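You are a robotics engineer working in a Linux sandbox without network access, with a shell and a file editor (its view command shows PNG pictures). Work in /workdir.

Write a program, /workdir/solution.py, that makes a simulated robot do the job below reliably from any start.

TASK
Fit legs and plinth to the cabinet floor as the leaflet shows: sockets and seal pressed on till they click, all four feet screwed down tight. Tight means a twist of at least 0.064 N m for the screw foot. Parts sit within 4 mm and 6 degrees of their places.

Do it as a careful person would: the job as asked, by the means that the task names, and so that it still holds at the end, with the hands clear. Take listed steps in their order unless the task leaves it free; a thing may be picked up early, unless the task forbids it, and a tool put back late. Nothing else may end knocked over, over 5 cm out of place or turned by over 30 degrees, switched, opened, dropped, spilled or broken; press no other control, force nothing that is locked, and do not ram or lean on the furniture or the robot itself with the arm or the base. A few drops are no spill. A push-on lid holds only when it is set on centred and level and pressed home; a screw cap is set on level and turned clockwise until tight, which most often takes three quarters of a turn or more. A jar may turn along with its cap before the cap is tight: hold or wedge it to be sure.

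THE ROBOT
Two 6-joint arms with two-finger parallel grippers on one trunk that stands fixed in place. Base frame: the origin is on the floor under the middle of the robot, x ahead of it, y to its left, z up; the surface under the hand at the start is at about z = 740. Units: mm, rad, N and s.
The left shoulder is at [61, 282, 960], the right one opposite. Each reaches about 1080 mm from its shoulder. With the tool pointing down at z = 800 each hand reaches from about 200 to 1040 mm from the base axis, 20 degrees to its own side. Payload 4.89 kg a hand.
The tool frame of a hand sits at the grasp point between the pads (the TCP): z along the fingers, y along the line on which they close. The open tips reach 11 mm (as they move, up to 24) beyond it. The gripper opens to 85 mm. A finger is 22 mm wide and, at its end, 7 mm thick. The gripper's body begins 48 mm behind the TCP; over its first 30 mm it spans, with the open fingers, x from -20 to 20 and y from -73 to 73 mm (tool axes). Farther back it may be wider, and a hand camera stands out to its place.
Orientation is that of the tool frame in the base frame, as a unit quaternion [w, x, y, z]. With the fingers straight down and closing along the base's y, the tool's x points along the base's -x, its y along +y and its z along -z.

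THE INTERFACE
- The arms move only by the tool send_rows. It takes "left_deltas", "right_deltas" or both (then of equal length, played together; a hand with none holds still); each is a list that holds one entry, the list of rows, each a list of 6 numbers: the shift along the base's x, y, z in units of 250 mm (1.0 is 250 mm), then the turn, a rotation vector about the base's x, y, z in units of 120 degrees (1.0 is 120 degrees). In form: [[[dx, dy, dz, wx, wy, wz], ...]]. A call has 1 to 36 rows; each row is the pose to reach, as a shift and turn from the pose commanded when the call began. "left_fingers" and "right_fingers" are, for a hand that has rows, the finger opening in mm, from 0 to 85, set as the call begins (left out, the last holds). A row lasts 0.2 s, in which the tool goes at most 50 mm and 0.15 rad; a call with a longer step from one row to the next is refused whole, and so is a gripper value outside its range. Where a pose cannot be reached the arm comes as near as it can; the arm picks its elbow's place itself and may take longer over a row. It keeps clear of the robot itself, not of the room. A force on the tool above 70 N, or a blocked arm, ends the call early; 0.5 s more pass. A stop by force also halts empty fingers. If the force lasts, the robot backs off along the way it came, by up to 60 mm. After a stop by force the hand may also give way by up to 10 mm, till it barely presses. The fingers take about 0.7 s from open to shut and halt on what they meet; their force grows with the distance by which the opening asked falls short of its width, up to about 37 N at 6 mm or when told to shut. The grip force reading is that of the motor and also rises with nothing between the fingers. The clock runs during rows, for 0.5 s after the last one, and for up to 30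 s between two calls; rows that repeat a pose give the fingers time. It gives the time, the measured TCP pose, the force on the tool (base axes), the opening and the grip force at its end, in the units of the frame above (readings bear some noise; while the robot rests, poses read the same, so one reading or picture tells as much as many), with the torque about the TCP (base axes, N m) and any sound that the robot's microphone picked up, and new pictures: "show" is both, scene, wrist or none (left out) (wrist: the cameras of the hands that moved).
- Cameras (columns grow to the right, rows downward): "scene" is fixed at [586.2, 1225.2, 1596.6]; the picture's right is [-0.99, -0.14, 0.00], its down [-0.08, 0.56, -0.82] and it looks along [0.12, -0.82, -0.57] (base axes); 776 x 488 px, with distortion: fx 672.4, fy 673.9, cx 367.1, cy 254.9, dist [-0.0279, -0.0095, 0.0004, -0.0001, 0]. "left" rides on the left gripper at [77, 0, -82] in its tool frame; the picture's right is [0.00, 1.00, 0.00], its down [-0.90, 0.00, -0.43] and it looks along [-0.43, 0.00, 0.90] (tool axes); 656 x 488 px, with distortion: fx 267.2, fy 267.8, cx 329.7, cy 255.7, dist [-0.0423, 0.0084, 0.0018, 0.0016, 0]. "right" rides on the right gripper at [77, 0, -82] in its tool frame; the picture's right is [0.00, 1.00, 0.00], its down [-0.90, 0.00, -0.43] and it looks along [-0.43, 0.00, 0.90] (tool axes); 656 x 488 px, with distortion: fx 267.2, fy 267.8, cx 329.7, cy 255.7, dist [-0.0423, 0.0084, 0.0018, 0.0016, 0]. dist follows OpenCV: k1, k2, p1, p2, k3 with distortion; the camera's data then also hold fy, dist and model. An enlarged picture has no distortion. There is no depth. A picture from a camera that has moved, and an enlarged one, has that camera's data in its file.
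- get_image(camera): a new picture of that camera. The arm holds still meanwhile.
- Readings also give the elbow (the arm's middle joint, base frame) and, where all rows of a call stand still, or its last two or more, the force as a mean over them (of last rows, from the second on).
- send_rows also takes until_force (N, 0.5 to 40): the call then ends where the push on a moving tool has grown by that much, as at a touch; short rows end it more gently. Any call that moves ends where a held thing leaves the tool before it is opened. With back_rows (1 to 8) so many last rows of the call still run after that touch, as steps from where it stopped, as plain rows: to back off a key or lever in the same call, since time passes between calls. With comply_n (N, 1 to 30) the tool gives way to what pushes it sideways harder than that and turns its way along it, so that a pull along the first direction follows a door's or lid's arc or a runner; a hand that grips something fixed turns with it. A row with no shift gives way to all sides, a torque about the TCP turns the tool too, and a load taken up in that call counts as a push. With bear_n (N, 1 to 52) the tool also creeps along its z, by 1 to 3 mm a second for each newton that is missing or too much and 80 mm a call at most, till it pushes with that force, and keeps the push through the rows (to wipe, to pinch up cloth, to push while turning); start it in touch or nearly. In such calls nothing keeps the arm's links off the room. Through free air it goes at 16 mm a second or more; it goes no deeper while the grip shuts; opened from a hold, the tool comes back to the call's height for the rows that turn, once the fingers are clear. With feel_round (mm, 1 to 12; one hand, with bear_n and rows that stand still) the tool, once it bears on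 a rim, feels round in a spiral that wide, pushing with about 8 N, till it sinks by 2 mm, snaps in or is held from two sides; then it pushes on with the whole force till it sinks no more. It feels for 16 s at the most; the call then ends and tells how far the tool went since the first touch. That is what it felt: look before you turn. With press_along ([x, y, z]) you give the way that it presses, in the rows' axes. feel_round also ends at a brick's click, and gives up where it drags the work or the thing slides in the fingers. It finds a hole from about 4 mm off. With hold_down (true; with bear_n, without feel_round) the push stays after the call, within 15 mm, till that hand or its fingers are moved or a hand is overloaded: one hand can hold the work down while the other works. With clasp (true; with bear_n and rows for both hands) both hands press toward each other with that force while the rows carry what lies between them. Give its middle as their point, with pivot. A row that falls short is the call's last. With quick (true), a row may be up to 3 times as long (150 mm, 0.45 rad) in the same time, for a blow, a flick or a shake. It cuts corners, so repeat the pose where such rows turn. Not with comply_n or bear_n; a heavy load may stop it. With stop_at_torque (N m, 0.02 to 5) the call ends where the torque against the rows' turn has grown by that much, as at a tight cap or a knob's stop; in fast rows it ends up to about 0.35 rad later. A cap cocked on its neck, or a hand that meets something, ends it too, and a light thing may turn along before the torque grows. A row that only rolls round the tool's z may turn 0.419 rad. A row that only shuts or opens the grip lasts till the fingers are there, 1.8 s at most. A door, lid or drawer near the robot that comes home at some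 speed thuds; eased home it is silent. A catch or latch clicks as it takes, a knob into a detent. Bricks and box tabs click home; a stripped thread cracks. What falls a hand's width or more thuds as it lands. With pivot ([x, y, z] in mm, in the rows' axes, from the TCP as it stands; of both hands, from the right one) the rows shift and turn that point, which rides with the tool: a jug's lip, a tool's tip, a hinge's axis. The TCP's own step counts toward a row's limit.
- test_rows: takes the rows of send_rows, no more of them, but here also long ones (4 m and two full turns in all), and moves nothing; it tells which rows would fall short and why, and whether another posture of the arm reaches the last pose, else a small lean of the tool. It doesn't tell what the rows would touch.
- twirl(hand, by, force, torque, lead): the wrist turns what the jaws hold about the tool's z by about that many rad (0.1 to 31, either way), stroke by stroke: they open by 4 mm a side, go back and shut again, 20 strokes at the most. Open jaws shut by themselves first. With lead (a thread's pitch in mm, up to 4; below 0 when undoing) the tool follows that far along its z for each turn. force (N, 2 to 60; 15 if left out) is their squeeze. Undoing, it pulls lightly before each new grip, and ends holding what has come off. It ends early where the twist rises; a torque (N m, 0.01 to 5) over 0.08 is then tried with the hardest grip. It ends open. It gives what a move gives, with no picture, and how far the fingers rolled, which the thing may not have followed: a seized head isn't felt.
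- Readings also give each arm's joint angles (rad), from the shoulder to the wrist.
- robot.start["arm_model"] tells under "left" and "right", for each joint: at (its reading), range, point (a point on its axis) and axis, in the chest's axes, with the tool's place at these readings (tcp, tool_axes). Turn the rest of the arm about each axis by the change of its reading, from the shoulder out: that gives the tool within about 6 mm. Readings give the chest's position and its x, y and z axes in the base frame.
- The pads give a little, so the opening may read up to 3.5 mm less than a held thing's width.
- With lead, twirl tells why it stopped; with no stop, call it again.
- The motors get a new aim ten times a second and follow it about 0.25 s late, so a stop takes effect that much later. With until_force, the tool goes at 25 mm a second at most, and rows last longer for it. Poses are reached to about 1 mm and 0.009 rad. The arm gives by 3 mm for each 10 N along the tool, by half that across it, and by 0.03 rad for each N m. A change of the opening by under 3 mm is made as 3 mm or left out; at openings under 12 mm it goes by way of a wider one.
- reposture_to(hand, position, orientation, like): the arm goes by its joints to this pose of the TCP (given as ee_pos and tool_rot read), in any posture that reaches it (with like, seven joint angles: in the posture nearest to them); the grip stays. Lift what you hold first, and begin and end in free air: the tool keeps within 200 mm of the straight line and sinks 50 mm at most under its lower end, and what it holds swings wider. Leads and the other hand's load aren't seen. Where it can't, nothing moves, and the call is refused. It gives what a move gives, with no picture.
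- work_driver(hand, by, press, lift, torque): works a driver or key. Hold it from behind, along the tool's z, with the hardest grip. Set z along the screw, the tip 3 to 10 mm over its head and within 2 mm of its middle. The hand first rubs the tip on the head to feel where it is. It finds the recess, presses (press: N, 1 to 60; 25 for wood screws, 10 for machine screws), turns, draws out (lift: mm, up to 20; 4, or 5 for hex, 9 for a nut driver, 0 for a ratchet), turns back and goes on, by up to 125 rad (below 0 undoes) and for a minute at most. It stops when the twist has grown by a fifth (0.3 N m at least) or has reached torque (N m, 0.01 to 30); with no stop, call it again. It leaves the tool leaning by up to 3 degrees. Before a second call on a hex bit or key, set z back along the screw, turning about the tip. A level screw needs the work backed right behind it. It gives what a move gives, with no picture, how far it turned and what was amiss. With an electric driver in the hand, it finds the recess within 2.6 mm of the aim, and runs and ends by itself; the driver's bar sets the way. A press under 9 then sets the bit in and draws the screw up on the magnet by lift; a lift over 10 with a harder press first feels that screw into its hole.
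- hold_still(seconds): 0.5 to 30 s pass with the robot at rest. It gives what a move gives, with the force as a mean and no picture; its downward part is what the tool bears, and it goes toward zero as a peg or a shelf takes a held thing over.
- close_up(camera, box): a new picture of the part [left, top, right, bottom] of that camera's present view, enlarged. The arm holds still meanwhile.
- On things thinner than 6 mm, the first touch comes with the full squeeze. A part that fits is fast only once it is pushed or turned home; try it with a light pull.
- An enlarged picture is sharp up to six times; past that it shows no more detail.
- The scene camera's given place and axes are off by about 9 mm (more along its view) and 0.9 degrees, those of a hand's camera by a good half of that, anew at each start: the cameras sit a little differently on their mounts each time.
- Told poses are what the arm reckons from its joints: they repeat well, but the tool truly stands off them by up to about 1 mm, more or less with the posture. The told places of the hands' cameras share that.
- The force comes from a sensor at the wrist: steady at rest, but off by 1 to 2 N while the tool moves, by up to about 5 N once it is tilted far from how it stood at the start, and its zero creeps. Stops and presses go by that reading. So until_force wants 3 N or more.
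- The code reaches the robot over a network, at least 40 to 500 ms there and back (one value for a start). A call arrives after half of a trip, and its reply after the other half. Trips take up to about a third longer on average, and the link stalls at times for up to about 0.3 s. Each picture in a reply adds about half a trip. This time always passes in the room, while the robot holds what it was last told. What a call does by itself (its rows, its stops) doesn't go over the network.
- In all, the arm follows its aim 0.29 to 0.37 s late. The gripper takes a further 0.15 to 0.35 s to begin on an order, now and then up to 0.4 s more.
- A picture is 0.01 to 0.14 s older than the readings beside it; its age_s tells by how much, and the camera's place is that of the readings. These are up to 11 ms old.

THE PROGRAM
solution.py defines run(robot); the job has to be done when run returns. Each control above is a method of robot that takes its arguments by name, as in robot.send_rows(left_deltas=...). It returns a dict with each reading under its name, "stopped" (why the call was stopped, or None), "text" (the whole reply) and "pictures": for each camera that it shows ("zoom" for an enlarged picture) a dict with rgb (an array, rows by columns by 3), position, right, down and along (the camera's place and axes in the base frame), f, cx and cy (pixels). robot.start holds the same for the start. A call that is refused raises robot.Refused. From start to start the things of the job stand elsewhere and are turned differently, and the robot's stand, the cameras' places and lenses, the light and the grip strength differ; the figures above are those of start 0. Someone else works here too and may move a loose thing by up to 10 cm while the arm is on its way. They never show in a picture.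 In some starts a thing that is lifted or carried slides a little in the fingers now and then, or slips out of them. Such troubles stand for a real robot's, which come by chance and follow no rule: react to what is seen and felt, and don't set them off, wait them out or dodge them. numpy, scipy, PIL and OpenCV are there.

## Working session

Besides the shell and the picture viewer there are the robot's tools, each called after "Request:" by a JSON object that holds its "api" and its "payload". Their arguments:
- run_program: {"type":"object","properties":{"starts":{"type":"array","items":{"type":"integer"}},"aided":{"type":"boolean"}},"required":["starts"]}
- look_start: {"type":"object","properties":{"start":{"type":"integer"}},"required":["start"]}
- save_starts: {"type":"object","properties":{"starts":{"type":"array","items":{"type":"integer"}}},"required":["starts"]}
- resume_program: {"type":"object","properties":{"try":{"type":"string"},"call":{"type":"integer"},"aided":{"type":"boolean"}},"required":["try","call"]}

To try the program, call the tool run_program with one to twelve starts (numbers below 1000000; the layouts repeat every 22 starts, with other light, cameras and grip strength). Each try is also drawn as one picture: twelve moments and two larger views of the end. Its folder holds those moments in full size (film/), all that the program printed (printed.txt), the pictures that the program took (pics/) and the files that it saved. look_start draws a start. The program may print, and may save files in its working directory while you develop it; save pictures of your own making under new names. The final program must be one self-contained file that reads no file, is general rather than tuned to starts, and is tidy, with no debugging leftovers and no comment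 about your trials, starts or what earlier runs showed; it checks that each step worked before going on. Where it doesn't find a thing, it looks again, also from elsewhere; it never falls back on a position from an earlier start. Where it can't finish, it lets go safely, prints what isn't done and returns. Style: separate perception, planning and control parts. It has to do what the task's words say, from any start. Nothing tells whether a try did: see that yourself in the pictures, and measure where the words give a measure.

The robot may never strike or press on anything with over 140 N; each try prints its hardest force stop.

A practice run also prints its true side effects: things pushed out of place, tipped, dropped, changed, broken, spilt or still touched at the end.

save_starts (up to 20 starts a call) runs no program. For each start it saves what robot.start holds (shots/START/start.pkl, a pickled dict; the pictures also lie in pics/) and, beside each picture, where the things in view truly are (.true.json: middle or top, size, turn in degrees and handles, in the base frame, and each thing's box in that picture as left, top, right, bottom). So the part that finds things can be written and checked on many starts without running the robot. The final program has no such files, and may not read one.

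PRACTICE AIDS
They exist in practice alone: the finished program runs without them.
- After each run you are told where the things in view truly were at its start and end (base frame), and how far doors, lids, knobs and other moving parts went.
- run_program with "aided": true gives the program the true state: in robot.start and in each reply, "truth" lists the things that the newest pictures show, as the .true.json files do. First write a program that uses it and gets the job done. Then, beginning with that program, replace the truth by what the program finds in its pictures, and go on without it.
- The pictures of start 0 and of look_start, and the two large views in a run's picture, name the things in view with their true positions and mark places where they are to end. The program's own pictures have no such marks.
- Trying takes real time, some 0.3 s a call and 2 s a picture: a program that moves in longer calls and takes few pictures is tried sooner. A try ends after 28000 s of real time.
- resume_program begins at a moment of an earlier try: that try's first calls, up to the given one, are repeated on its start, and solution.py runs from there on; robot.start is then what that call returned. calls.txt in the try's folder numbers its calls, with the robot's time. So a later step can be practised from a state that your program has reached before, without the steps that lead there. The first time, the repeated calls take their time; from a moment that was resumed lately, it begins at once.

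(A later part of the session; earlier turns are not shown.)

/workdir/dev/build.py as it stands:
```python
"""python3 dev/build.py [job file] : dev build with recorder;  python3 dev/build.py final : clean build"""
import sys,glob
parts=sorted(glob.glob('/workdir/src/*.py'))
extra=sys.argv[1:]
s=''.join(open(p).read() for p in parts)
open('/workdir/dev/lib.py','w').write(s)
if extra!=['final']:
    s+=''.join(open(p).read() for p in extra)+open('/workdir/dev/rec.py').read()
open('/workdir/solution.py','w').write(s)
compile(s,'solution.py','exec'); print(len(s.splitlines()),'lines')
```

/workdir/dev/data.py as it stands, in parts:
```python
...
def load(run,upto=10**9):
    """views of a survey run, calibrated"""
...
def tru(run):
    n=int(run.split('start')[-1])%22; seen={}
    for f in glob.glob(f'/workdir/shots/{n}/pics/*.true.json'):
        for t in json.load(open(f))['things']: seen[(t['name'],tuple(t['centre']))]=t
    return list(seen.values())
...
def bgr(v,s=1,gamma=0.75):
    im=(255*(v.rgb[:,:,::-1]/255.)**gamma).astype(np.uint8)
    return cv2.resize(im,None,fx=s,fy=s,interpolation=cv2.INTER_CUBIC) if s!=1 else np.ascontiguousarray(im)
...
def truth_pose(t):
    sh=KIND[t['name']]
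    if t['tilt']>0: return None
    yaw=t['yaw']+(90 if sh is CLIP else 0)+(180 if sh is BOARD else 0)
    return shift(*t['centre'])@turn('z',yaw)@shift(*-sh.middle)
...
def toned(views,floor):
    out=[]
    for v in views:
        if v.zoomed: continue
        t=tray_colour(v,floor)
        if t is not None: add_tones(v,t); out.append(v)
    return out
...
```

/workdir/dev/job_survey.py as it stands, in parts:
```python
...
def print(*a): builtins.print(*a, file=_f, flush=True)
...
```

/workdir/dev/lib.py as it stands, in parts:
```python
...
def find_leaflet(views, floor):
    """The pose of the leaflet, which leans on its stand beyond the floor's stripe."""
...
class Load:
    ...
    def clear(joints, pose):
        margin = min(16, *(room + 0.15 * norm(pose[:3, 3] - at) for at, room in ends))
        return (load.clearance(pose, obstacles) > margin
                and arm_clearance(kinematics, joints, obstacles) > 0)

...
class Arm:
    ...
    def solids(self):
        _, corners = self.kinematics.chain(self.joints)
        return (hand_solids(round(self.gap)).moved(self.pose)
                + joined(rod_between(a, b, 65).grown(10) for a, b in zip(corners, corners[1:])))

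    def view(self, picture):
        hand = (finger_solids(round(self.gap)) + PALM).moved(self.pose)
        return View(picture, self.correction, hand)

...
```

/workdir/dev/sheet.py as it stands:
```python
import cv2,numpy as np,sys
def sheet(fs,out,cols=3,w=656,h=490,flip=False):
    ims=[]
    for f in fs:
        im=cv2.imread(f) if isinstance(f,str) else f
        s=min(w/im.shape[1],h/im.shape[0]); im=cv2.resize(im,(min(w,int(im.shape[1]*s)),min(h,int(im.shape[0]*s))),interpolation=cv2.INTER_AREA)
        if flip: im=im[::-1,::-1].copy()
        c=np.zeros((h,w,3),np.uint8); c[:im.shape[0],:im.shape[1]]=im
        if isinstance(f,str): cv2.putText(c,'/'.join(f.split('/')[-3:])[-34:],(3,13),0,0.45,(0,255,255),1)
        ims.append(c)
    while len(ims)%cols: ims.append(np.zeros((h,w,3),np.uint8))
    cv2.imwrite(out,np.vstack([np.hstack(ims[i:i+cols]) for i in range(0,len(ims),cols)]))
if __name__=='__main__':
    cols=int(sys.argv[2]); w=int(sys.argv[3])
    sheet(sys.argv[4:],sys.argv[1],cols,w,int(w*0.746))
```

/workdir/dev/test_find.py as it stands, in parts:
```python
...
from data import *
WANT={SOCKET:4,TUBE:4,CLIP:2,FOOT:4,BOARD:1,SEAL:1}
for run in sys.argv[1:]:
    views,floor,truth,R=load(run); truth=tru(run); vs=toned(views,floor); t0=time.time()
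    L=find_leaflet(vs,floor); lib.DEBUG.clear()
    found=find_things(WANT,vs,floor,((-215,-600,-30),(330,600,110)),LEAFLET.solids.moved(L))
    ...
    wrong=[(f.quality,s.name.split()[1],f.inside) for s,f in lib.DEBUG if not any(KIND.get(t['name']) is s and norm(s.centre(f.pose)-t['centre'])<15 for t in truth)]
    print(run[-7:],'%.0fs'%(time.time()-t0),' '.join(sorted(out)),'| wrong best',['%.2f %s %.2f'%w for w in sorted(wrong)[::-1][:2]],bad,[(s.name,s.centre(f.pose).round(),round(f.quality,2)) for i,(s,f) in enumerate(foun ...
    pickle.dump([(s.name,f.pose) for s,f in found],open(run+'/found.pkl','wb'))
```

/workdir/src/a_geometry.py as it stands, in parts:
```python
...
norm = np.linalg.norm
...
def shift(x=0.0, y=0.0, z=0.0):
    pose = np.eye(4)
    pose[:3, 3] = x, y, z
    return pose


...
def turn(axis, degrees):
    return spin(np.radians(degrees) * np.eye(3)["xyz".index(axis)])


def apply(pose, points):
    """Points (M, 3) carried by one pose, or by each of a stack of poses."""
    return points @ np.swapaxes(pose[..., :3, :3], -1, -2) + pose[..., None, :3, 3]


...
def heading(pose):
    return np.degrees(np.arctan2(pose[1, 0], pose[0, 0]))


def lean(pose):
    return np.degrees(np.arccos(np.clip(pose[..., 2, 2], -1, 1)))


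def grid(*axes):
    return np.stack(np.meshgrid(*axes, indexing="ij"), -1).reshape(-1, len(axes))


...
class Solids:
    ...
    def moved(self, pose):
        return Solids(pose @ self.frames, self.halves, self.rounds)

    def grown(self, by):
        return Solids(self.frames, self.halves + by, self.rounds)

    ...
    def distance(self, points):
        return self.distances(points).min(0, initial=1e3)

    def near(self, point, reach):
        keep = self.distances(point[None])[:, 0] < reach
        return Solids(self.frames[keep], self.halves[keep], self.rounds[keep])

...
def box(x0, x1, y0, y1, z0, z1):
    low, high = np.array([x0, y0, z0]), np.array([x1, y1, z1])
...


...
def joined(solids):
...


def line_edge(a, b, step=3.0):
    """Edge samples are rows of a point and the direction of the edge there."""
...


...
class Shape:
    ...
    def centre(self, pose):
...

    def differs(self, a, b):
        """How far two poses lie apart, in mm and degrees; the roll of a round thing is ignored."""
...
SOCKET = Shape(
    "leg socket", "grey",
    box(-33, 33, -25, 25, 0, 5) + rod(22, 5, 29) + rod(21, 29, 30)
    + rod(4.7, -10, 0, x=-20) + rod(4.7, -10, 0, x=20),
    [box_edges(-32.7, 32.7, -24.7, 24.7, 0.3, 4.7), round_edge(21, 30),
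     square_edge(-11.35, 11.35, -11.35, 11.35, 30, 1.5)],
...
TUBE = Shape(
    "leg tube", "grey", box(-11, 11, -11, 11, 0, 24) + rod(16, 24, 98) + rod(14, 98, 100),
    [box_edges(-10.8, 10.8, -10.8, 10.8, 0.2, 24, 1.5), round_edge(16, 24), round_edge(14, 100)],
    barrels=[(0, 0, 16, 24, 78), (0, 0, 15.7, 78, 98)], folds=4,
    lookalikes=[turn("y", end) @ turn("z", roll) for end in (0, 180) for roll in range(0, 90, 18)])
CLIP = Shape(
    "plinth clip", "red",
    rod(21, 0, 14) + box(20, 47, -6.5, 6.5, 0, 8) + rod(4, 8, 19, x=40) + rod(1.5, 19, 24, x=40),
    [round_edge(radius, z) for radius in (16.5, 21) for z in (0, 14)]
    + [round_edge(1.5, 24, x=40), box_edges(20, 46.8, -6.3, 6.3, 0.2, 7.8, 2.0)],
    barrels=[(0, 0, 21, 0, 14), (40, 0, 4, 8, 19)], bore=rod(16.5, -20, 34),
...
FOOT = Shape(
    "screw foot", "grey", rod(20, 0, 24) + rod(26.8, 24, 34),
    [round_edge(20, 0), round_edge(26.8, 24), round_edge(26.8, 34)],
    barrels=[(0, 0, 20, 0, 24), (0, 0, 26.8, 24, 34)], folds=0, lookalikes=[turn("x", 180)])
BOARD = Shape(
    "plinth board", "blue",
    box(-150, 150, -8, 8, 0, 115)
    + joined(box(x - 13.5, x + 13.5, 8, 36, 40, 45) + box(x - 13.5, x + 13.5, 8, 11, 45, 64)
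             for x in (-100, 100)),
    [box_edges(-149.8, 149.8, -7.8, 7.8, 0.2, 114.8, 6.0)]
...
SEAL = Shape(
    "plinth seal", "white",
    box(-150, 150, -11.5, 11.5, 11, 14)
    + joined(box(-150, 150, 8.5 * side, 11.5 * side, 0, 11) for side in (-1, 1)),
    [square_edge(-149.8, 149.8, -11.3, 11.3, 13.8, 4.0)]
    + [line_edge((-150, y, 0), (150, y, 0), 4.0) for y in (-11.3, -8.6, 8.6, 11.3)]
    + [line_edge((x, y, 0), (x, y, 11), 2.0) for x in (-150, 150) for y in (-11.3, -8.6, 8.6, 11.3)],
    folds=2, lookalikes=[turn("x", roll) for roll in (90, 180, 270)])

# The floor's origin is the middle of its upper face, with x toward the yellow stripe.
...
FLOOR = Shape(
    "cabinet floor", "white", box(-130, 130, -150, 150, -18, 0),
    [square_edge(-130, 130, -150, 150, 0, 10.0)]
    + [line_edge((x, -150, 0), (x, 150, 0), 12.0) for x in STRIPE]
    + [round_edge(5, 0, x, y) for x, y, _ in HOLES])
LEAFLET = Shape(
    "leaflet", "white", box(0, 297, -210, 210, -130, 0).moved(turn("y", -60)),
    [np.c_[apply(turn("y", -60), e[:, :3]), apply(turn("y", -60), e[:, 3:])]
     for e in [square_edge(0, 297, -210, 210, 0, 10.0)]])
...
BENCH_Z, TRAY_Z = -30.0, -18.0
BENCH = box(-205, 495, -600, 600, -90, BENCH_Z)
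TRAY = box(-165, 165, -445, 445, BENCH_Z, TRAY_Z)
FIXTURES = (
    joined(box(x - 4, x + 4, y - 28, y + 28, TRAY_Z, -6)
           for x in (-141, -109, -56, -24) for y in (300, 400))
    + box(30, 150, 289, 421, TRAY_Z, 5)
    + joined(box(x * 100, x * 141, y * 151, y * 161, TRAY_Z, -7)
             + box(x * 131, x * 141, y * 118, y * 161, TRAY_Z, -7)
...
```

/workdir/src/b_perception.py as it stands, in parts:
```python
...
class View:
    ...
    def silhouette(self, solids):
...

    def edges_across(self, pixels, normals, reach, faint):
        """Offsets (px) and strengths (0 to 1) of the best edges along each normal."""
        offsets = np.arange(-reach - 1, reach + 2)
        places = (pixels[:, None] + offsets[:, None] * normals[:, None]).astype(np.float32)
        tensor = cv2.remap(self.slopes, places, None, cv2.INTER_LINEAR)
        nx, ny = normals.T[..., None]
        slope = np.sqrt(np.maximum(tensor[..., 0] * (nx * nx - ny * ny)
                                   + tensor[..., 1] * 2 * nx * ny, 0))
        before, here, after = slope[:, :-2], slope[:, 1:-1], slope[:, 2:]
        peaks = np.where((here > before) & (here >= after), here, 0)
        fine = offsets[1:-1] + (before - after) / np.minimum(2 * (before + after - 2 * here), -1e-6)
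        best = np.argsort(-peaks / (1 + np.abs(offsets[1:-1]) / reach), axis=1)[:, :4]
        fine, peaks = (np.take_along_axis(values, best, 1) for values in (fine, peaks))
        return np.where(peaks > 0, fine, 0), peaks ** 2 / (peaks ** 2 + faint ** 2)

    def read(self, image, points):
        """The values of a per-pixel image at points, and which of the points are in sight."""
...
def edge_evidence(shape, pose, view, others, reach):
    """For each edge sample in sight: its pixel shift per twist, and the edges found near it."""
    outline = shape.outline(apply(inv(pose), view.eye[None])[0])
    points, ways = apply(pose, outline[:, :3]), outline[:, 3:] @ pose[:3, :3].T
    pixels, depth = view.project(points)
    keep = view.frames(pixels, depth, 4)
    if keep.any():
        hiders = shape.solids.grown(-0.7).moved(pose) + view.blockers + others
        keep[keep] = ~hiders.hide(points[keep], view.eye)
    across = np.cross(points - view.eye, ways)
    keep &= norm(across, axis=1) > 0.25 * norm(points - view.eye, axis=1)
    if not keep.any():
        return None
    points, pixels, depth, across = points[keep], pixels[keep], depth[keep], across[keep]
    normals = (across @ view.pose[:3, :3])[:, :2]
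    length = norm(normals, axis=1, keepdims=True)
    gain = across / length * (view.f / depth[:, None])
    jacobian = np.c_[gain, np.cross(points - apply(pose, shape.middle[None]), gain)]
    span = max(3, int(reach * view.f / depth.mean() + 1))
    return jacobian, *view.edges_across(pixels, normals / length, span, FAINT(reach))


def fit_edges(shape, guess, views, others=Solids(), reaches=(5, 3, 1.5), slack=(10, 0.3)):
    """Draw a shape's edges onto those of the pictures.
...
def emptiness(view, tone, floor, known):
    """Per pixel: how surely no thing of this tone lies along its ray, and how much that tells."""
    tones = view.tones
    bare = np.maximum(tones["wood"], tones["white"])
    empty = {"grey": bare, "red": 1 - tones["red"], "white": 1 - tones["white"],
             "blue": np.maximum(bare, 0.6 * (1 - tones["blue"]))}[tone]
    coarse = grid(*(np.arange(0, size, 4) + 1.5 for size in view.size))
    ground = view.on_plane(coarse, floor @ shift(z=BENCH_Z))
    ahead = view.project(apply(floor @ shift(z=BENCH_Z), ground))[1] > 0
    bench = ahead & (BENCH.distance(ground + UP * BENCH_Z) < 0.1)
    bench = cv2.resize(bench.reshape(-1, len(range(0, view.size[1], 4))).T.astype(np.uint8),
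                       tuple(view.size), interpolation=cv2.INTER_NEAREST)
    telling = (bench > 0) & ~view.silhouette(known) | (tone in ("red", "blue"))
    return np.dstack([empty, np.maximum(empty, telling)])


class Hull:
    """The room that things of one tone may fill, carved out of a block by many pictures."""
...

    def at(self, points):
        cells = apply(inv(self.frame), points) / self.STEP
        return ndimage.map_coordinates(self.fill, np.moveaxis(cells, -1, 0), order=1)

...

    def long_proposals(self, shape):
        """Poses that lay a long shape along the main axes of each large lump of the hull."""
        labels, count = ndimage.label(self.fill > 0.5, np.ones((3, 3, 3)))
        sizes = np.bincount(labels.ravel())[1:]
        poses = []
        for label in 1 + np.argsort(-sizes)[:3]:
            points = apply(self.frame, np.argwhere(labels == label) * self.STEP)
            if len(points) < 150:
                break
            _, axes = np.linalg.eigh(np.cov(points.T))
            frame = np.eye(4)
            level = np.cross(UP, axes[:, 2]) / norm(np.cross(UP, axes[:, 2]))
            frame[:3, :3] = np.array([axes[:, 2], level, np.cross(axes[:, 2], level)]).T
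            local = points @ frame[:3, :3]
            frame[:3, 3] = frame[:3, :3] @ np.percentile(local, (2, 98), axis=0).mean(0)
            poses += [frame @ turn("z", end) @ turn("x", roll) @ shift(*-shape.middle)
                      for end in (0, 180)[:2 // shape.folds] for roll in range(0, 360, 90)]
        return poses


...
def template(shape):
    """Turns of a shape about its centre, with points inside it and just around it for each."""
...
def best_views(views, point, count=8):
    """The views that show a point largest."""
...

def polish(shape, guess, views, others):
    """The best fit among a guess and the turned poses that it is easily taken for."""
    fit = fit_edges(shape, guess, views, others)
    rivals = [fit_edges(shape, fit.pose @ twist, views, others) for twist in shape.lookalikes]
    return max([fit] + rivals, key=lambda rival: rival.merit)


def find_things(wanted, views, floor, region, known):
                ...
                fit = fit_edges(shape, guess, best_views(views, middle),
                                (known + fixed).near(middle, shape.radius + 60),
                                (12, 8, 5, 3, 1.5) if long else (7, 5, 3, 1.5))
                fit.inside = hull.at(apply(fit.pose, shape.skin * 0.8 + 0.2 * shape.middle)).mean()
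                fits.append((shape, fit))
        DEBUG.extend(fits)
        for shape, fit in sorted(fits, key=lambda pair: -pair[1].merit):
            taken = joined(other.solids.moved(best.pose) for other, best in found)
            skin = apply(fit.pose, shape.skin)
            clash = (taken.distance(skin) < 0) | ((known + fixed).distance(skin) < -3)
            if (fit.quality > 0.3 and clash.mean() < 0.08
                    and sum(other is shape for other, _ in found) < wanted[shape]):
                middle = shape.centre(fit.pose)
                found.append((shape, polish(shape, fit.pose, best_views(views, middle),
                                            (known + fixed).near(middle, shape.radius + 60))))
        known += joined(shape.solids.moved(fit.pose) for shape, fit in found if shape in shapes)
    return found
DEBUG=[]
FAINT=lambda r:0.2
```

View /workdir/pics/dbg.png

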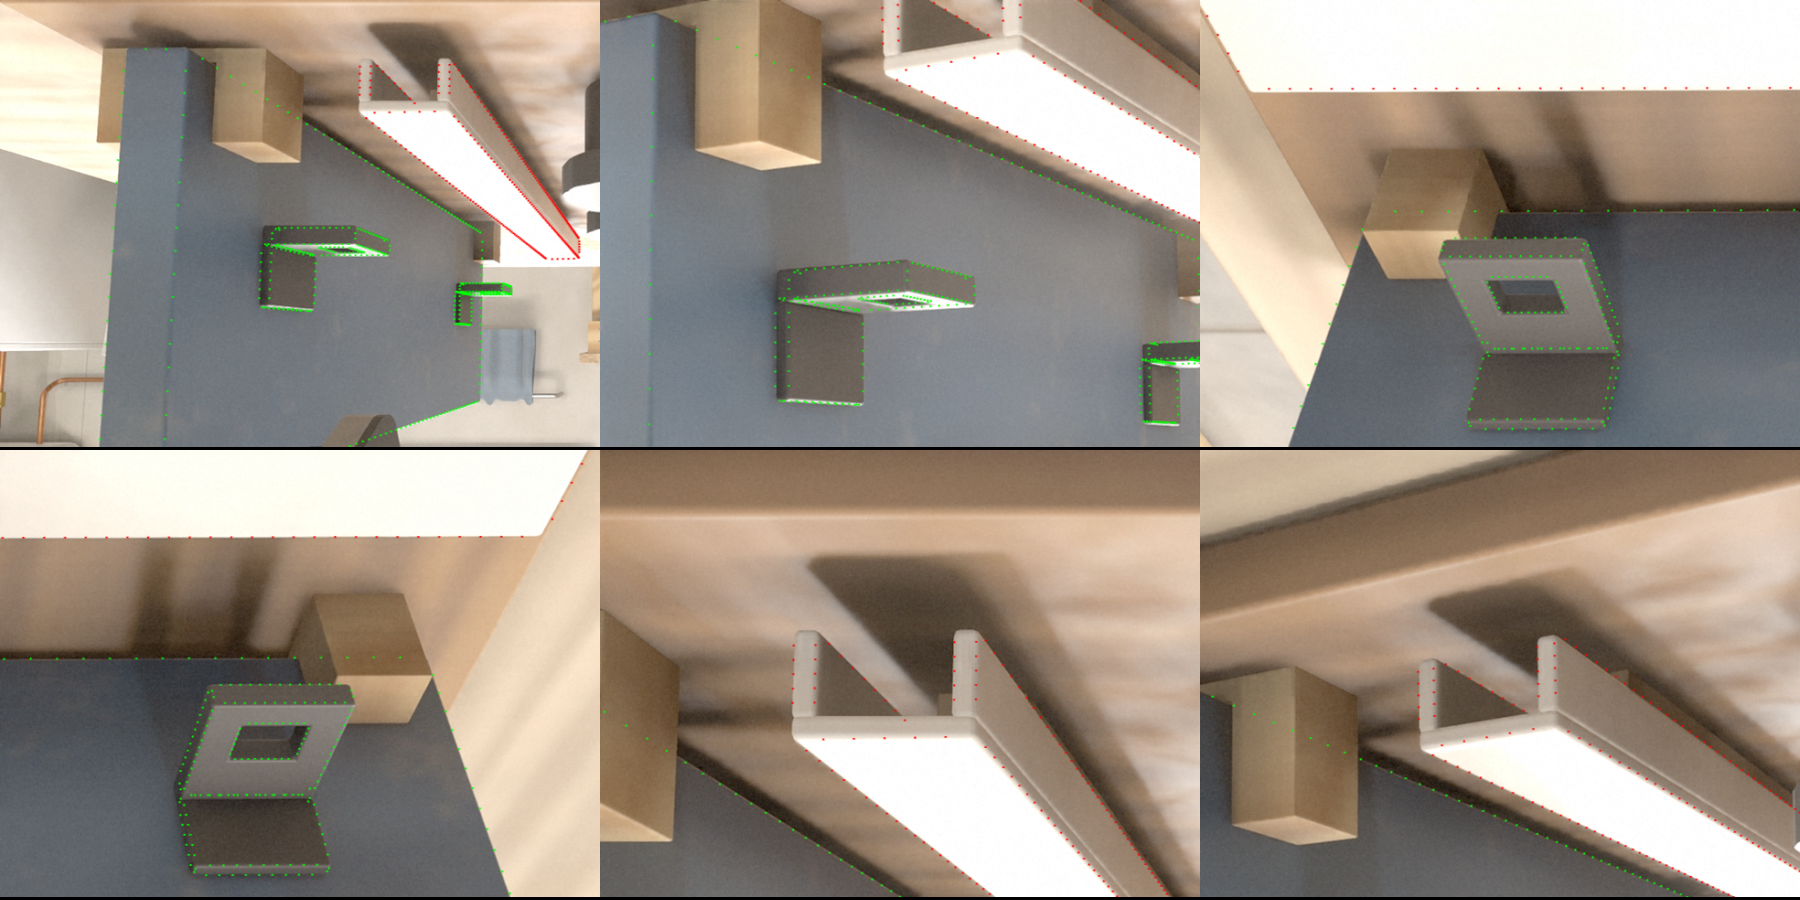

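```bash
cd /workdir && python3 - <<'EOF'
p='src/a_geometry.py'; s=open(p).read()
s=s.replace("""    + box(30, 150, 289, 421, TRAY_Z, 5)
""","""    + joined(box(30, 150, *span, TRAY_Z, 5) for span in ((289, 303), (327, 383), (407, 421)))
    + joined(box(*span, 289, 421, TRAY_Z, 5) for span in ((30, 42), (66, 114), (138, 150)))
""")
s=s.replace("""    + [line_edge((x, y, 0), (x, y, 11), 2.0) for x in (-150, 150) for y in (-11.3, -8.6, 8.6, 11.3)],
""","""    + [line_edge((x, y, 0), (x, y, 11), 2.0)
       for x in (-150, 150) for y in (-11.3, -8.6, 8.6, 11.3)],
""")
open(p,'w').write(s)
p='src/b_perception.py'; s=open(p).read()
s=s.replace("def edges_across(self, pixels, normals, reach, faint):","def edges_across(self, pixels, normals, reach):")
s=s.replace("peaks ** 2 / (peaks ** 2 + faint ** 2)","peaks ** 2 / (peaks ** 2 + 0.2 ** 2)")
s=s.replace("view.edges_across(pixels, normals / length, span, FAINT(reach))","view.edges_across(pixels, normals / length, span)")
old=s[s.index("    def at(self, points):"):s.index("    def long_proposals")]
new='''    def clear(self, solids):
        cells = np.argwhere(self.fill > 0)
        for part in np.array_split(cells, len(cells) // 50000 + 1):
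            taken = solids.distance(apply(self.frame, part * self.STEP)) < 3
            self.fill[tuple(part[taken].T)] = 0

    def proposals(self, shape, places, each):
        """For each of the most likely places, poses in which a shape fills the hull well."""
        if shape.radius > 100:
            return self.long_proposals(shape)
        turns, inside, shell = template(shape)
        margin = int(shape.radius / self.STEP) + 6
        fill = np.pad(np.uint8(self.fill * 255), margin)
        strides, flat = np.array(fill.strides, np.int32), fill.ravel()
        inside, shell = (np.rint(p / self.STEP).astype(np.int32) @ strides for p in (inside, shell))

        def scores(cell, which=slice(None)):
            index = np.int32((cell + margin) @ strides)
            return flat[index + inside[which]].mean(1) - 0.7 * flat[index + shell[which]].mean(1)

        thick = ndimage.uniform_filter(self.fill, 5 if shape.tone == "grey" else 7)[::2, ::2, ::2]
        cells = 2 * np.argwhere(thick > (0.5 if shape.tone == "grey" else 0.07))
        rough = np.array([scores(cell, slice(None, None, 1 + len(turns) // 300)).max()
                          for cell in cells])
        found = []
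        while len(cells) and len(found) < places and rough.max() > 30:
            around = cells[rough.argmax()] + grid(*[(-1, 0, 1)] * 3)
            fine = np.array([scores(cell) for cell in around])
            poses = []
            for k in np.argsort(-fine.max(0) - 20 * turns[:, 2, 2] ** 9)[:25 * each]:
                pose = self.frame @ shift(*around[fine[:, k].argmax()] * self.STEP) @ turns[k]
                if len(poses) < each and all(shape.differs(pose, old)[1] > 28 for old in poses):
                    poses.append(pose)
            found.append(poses)
            far = norm(cells - around[13], axis=1) * self.STEP > 24
            cells, rough = cells[far], rough[far]
        return found

'''
s=s.replace(old,new)
s=s.replace("""            poses += [frame @ turn("z", end) @ turn("x", roll) @ shift(*-shape.middle)
                      for end in (0, 180)[:2 // shape.folds] for roll in range(0, 360, 90)]
""","""            poses.append([frame @ turn("x", roll) @ shift(z=-shape.middle[2]) for roll in (0, 90)])
""")
old=s[s.index("def polish("):]
new='''def best_fit(shape, guesses, views, others):
    """The best fit from rough guesses, and from the turned poses that it is easily taken for."""
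    middle = shape.centre(guesses[0])
    views, others = best_views(views, middle), others.near(middle, shape.radius + 60)
    best = max((fit_edges(shape, guess, views, others, (11, 7, 4, 2.5, 1.5)) for guess in guesses),
               key=lambda fit: fit.merit)
    rivals = [fit_edges(shape, best.pose @ twist, views, others, (6, 3, 1.5))
              for twist in shape.lookalikes if best.quality > 0.24]
    return max([best] + rivals, key=lambda fit: fit.merit)


def find_things(wanted, views, floor, region, known):
    """Find things in a region of the floor's frame; wanted is a list of their shapes.

    Clear cases are taken first, and what is left is searched for with more and more care.
    """
    wanted, found = list(wanted), []
    fixed = (BENCH + TRAY + FIXTURES + FLOOR.solids).grown(-1).moved(floor)
    panel = box(-142, 142, -162, 162, -18, 12).moved(floor)
    for tone in ("blue", "white", "red", "grey"):
        hull = None
        for each, least in ((1, 0.5), (4, 0.45), (12, 0.36)):
            shapes = [shape for shape in dict.fromkeys(wanted) if shape.tone == tone]
            if not shapes:
                break
            hull = hull or Hull(tone, views, floor, region,
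                                known + panel if tone == "white" else known)
            fits = [(shape, best_fit(shape, guesses, views, known + fixed)) for shape in shapes
                    for guesses in hull.proposals(shape, wanted.count(shape) + 2 + each // 2, each)]
            for shape, fit in sorted(fits, key=lambda pair: -pair[1].merit):
                clash = (known + fixed).distance(apply(fit.pose, shape.skin)) < -3
                if shape in wanted and fit.quality > least and clash.mean() < 0.04:
                    wanted.remove(shape)
                    found.append((shape, fit))
                    known += shape.solids.moved(fit.pose)
                    hull.clear(shape.solids.moved(fit.pose))
    return found
'''
s=s.replace(old,new)
open(p,'w').write(s)
p='dev/test_find.py'; s=open(p).read()
s=s.replace("WANT={SOCKET:4,TUBE:4,CLIP:2,FOOT:4,BOARD:1,SEAL:1}","WANT=[SOCKET,TUBE,FOOT]*4+[CLIP,CLIP,BOARD,SEAL]").replace("; lib.DEBUG.clear()","")
s=s.replace(s[s.index("    wrong=["):s.index("    print(run")],"").replace("""'| wrong best',['%.2f %s %.2f'%w for w in sorted(wrong)[::-1][:2]],""","")
open(p,'w').write(s)
EOF
python3 dev/build.py dev/job_survey.py && ls -d runs/013_* | xargs -n6 -P2 env OMP_NUM_THREADS=1 python3 dev/test_find.py
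```

```text
1202 lines
start22 10s bo70 cl62 cl69 fo66 fo66 fo67 fo67 se78 so54 so56 so56 so60 tu53 tu53 tu63 ['MISS leg tube [807.0, 232.0, 802.0] t0 d130'] [('leg tube', array([973., 470., 756.]), np.float64(0.53))]
start28 28s cl68 cl72 fo66 fo67 fo68 fo70 se75 so56 so60 so61 so63 tu54 tu60 tu65 tu67 ['MISS plinth board [845.0, -234.0, 813.0] t0 d999'] []
start23 21s cl67 cl68 fo64 fo66 fo67 fo69 se72 so59 so61 so64 so65 tu51 tu68 tu73 ['MISS leg tube [921.0, 465.0, 805.0] t0 d132', 'MISS plinth board [795.0, -334.0, 813.0] t0 d999'] []
start29 19s cl63 cl66 fo55 fo58 fo63 fo65 se68 so51 so56 so58 so60 tu59 tu62 tu63 ['MISS leg tube [1029.0, 437.0, 756.0] t90 d238', 'MISS plinth board [795.0, -334.0, 813.0] t0 d999'] []
start24 18s cl64 cl73 fo63 fo64 fo67 fo69 se67 so63 so67 so68 so69 tu67 tu70 ['MISS leg tube [1030.0, 538.0, 756.0] t90 d212', 'MISS leg tube [1024.0, 411.0, 756.0] t90 d126', 'MISS plinth board [795.0, -234.0, 813.0] t0 d999'] []
start30 11s bo65 cl59 cl66 fo63 fo66 fo67 fo69 se73 so58 so61 so62 so62 tu55 tu57 tu63 ['MISS leg tube [929.0, 334.0, 802.0] t0 d123'] [('leg tube', array([1014.,  222.,  755.]), np.float64(0.62))]
start25 20s cl66 cl76 fo69 fo70 fo73 fo74 se69 so63 so65 so66 so67 tu57 tu66 tu70 tu72 ['MISS plinth board [795.0, -334.0, 813.0] t0 d999'] []
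start31 12s bo67 cl67 cl72 fo68 fo68 fo69 fo69 se77 so53 so58 so60 so64 tu62 tu63 tu65 tu70 [] []
start35 9s bo70 cl63 cl70 fo65 fo68 fo69 fo70 se78 so58 so65 so66 so67 tu64 tu65 tu65 tu69 [] []
start26 17s cl65 cl73 fo68 fo69 fo69 fo71 se70 so48 so52 so55 so59 tu53 tu59 tu60 tu62 ['MISS plinth board [795.0, -434.0, 813.0] t0 d999'] []
start36 18s cl71 cl71 fo65 fo68 fo69 fo74 se71 so61 so62 so64 so64 tu61 tu64 tu67 tu70 ['MISS plinth board [795.0, -334.0, 813.0] t0 d999'] []
start27 17s cl72 cl75 fo69 fo69 fo69 fo72 se71 so62 so63 so65 so65 tu61 tu61 tu63 tu63 ['MISS plinth board [795.0, -434.0, 813.0] t0 d999'] []
```

```bash
cd /workdir && cat > dev/dbg1.py <<'EOF'
import sys; sys.path.insert(0,'/workdir/dev')
from data import *
run=sys.argv[1]
views,floor,truth,R=load(run); truth=tru(run); vs=toned(views,floor)
L=find_leaflet(vs,floor); known=LEAFLET.solids.moved(L)
fixed = (BENCH + TRAY + FIXTURES + FLOOR.solids).grown(-1).moved(floor)
hull=Hull('blue',vs,floor,((-215,-600,-30),(330,600,110)),known)
t=[t for t in truth if t['name']=='plinth board'][0]; p=truth_pose(t); print(p[:3,3])
for g in hull.proposals(BOARD,3,1):
    print([(q[:3,3].round(),round(heading(q)),round(lean(q))) for q in g]); f=best_fit(BOARD,g,vs,known+fixed); print(f.pose[:3,3],heading(f.pose),lean(f.pose),f.quality,((known + fixed).distance(apply(f.pose, BOARD.skin)) < -3).mean())
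hull=Hull('grey',vs,floor,((-215,-600,-30),(330,600,110)),known)
for g in hull.proposals(TUBE,10,4):
    f=best_fit(TUBE,g,vs,known+fixed); print(TUBE.centre(g[0]).round(),TUBE.centre(f.pose).round(),round(lean(f.pose)),round(f.quality,2),((known + fixed).distance(apply(f.pose, TUBE.skin)) < -3).mean())
print([t['centre'] for t in truth if 'tube' in t['name']])
sheet([bgr(v) for v in best_views(vs,np.array([1027,470,756.]),3)],'pics/dbg.png',3,600,450)
EOF
python3 dev/dbg1.py runs/013_start24
```

```text
[ 795.  -248.   755.5]
[(array([ 794., -266.,  750.]), 179, 1), (array([ 794., -323.,  808.]), 179, 90)]
[ 793.17 -266.5   747.59] 178.66454726947188 2.2207657678606534 0.18101959266313952 0.0
[(array([1048.,  196.,  753.]), -83, 15), (array([1107.,  187.,  809.]), -83, 90)]
[1061.75  195.78  746.13] -80.73912679327587 14.012337884036162 0.18696768021525534 0.43789808917197454
[856. 353. 803.] [858. 353. 801.] 0 0.7 0.0
[ 683. -249.  799.] [ 684. -240.  796.] 91 0.23 0.0
[ 656. -247.  831.] [ 660. -249.  821.] 2 0.29 0.0
[ 678. -233.  826.] [ 683. -232.  822.] 44 0.14 0.0
[755. 550. 785.] [756. 560. 785.] 44 0.22 0.032467532467532464
[ 696. -242.  827.] [ 696. -240.  840.] 21 0.21 0.0
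[643. 592. 780.] [640. 583. 788.] 29 0.23 0.0
[ 706. -249.  810.] [ 712. -248.  802.] 36 0.12 0.0
[ 887. -245.  823.] [ 894. -246.  819.] 13 0.18 0.0
[ 692. -247.  856.] [ 696. -243.  861.] 87 0.23 0.0
[[858.0, 354.0, 802.0], [1030.0, 538.0, 756.0], [916.0, 366.0, 802.0], [1024.0, 411.0, 756.0]]
```

View /workdir/pics/dbg.png

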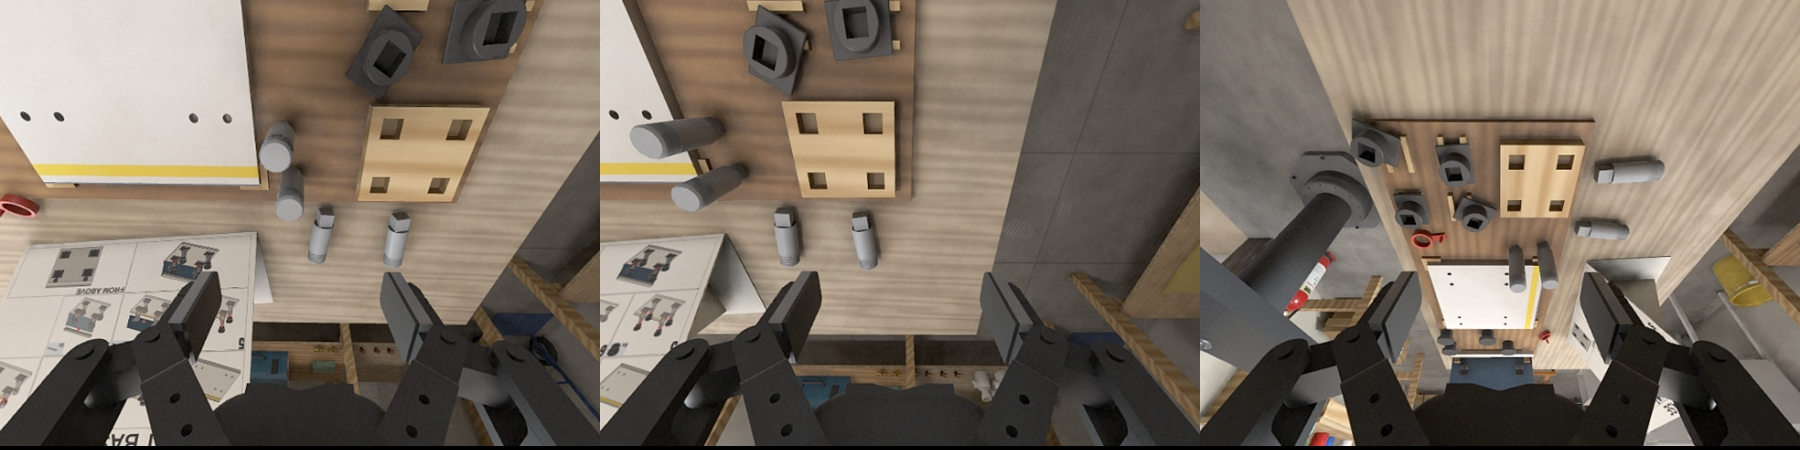

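```bash
cd /workdir && python3 - <<'EOF'
p='src/b_perception.py'; s=open(p).read()
s=s.replace("""    bare = np.maximum(tones["wood"], tones["white"])
""","""    panel = view.silhouette(FLOOR.solids.moved(floor))
    bare = np.maximum(tones["wood"], tones["white"] * panel)
""")
s=s.replace("""    telling = (bench > 0) & ~view.silhouette(known) | (tone in ("red", "blue"))
""","""    telling = (bench > 0) & ~view.silhouette(known) | (tone in ("red", "blue"))
""")
s=s.replace("""            poses.append([frame @ turn("x", roll) @ shift(z=-shape.middle[2]) for roll in (0, 90)])
""","""            poses.append([frame @ shift(y=aside) @ turn("x", roll) @ shift(z=-shape.middle[2])
                          for roll in (0, 90) for aside in (0, -13, 13, -26, 26)])
""")
s=s.replace("""                clash = (known + fixed).distance(apply(fit.pose, shape.skin)) < -3
""","""                skin = apply(fit.pose, shape.skin)
                clash = (known.distance(skin) < 0) | (fixed.distance(skin) < -3)
""").replace("clash.mean() < 0.04","clash.mean() < 0.06")
open(p,'w').write(s)
EOF
python3 dev/build.py dev/job_survey.py && ls -d runs/013_* | xargs -n6 -P2 env OMP_NUM_THREADS=1 python3 dev/test_find.py
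```

```text
1205 lines
start22 12s bo70 cl62 cl69 fo66 fo66 fo67 fo67 se78 so54 so56 so56 so60 tu53 tu53 tu63 tu64 [] []
start28 22s bo66 cl68 cl72 fo66 fo67 fo68 fo70 se78 so56 so60 so61 so63 tu54 tu60 tu65 tu67 [] []
start23 14s bo71 cl67 cl68 fo64 fo66 fo67 fo69 se79 so59 so61 so64 so65 tu51 tu68 tu72 tu73(e8) [] []
start29 12s bo66 cl63 cl66 fo55 fo58 fo63 fo65 se75 so51 so56 so58 so60 tu59 tu61 tu62 tu63 [] []
start24 17s bo64 cl64 cl73 fo63 fo64 fo67 fo69 se74 so63 so67 so68 so69 tu59 tu65 tu67 tu70 [] []
start30 22s bo64 cl59 cl66 fo63 fo66 fo67 fo69 se73 so58 so61 so62 so62 tu55 tu57 tu60 tu62 [] []
start25 16s bo68 cl66 cl76 fo69 fo70 fo73 fo74 se76 so63 so65 so66 so67 tu57 tu66 tu70 tu72 [] []
start31 15s bo67 cl67 cl72 fo68 fo68 fo69 fo69 se77 so53 so58 so60 so64 tu62 tu63 tu65 tu70 [] []
start26 21s bo70 cl65 cl73 fo68 fo69 fo69 fo71 se77 so48 so52 so55 so59 tu53 tu59 tu60 tu62 [] []
start35 12s bo67 cl63 cl70 fo65 fo68 fo69 fo70 se78 so58 so65 so66 so67 tu64 tu65 tu65 tu69 [] []
start27 13s bo69 cl72 cl75 fo69 fo69 fo69 fo72 se78 so62 so63 so65 so65 tu61 tu61 tu63 tu63 [] []
start36 33s bo71 cl71 cl71 fo65 fo68 fo69 fo74 se79 so61 so62 so64 so64 tu61 tu64 tu70 ['MISS leg tube [940.0, 288.0, 802.0] t0 d19'] [('leg tube', array([940., 287., 821.]), np.float64(0.39))]
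```

```bash
cd /workdir && python3 - <<'EOF'
import pickle,numpy as np
s=pickle.load(open('shots/0/start.pkl','rb'))
print(s['arm_model']['left']['range'], s.keys())
EOF
ls runs/011_start0 runs/010_start0; tail -n 25 runs/011_start0/printed.txt | cut -c1-420; tail -n 12 runs/011_start0/calls.txt | cut -c1-200
```

```text
[[-2.96706, 2.96706], [-1.65806, 1.95477], [0.0, 0.0], [0.03491, 2.86234], [-1.15192, 4.76475], [-2.96706, 2.96706], [-3.05433, 3.05433]] dict_keys(['stopped', 'text', 'clock', 'left_ee_pos', 'left_tool_rot', 'left_force', 'left_moment', 'left_finger_gap', 'left_finger_force', 'left_joint angles', 'left_elbow', 'right_ee_pos', 'right_tool_rot', 'right_force', 'right_moment', 'right_finger_gap', 'right_finger_force', 'right_joint angles', 'right_elbow', 'chest position', 'chest axes', 'pictures', 'arm_model'])
runs/010_start0:
calls.txt
film
film.png
pics
printed.txt
solution.py

runs/011_start0:
calls.txt
film
film.png
pics
printed.txt
solution.py
8 19.8 s send_rows
9 20.1 s get_image
10 20.5 s close_up
11 24.8 s send_rows
12 25.1 s get_image
13 25.5 s close_up
14 28.1 s send_rows
15 28.4 s get_image
16 28.8 s close_up
17 31.5 s send_rows
18 31.8 s get_image
19 32.2 s close_up
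```

```bash
cd /workdir && wc -l src/* && grep -h -m6 -E "heard|stopped|twist" runs/0{09,10}_start0/printed.txt | cut -c1-700 | head -12
```

```text
  464 src/a_geometry.py
  465 src/b_perception.py
   83 src/c_planning.py
   91 src/d_control.py
 1103 total
STOP stopped in row 6 (left hand): the force on the tool changed by as much as was asked; the commanded pose now lies on the row's line, as far along as the tool got
touch 0 6.5 [781.0, -0.1, 794.0] F [0.1, 0.1, 1.5] M [-0.01, -0.01, 0.02] gap 0.0 27.1 | stopped in row 6 (left hand): the force on the tool changed by as much as was asked; the commanded pose now lies on the row's line, as far along as the tool got ["stopped in row 6 (left hand): the force on the tool changed by as much as was asked; the commanded pose now lies on the row's line, as far along as the tool got"]
STOP stopped in row 7 (left hand): the force on the tool changed by as much as was asked; the commanded pose now lies on the row's line, as far along as the tool got
touch 44 12.1 [780.3, -0.8, 792.0] F [0.5, 0.3, 1.7] M [-0.03, 0.09, 0.02] gap 44.1 0.0 | stopped in row 7 (left hand): the force on the tool changed by as much as was asked; the commanded pose now lies on the row's line, as far along as the tool got ["stopped in row 7 (left hand): the force on the tool changed by as much as was asked; the commanded pose now lies on the row's line, as far along as the tool got"]
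STOP stopped in row 15 (left hand): the force on the tool changed by as much as was asked; the commanded pose now lies on the row's line, as far along as the tool got
touch 85 20.2 [780.6, -0.2, 781.1] F [0.5, 0.1, 2.1] M [-0.04, 0.05, 0.01] gap 84.7 0.5 | stopped in row 15 (left hand): the force on the tool changed by as much as was asked; the commanded pose now lies on the row's line, as far along as the tool got ["stopped in row 15 (left hand): the force on the tool changed by as much as was asked; the commanded pose now lies on the row's line, as far along as the tool got"]
STOP stopped in row 29 (left hand): the force on the tool changed by as much as was asked; the commanded pose now lies on the row's line, as far along as the tool got
down 113.0 [709.4, 69.4, 832.0] F [0.3, -0.3, 0.1] M [0.07, 0.04, 0.02] gap 42.0 36.7 | stopped in row 29 (left hand): the force on the tool changed by as much as was asked; the commanded pose now lies on the row's line, as far along as the tool got ["stopped in row 29 (left hand): the force on the tool changed by as much as was asked; the commanded pose now lies on the row's line, as far along as the tool got"]
STOP stopped in row 25 (right hand): the force on the tool changed by as much as was asked; the commanded pose now lies on the row's line, as far along as the tool got
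down 137.7 [708.5, 69.7, 901.2] F [0.2, 0.3, 0.5] M [0.04, -0.02, 0.01] gap 53.5 36.7 | stopped in row 25 (right hand): the force on the tool changed by as much as was asked; the commanded pose now lies on the row's line, as far along as the tool got ["stopped in row 25 (right hand): the force on the tool changed by as much as was asked; the commanded pose now lies on the row's line, as far along as the tool got"]
twirl 240.6 [707.9, 69.9, 896.2] F [-0.2, 0.1, -0.2] M [-0.03, -0.01, 0.0] gap 66.5 0.0 | the twist at the wrist rose to the torque asked for ['fingers rolled: 5.603', 'strokes: 5', 'stopped: the twist at the wrist rose to the torque asked for']
```

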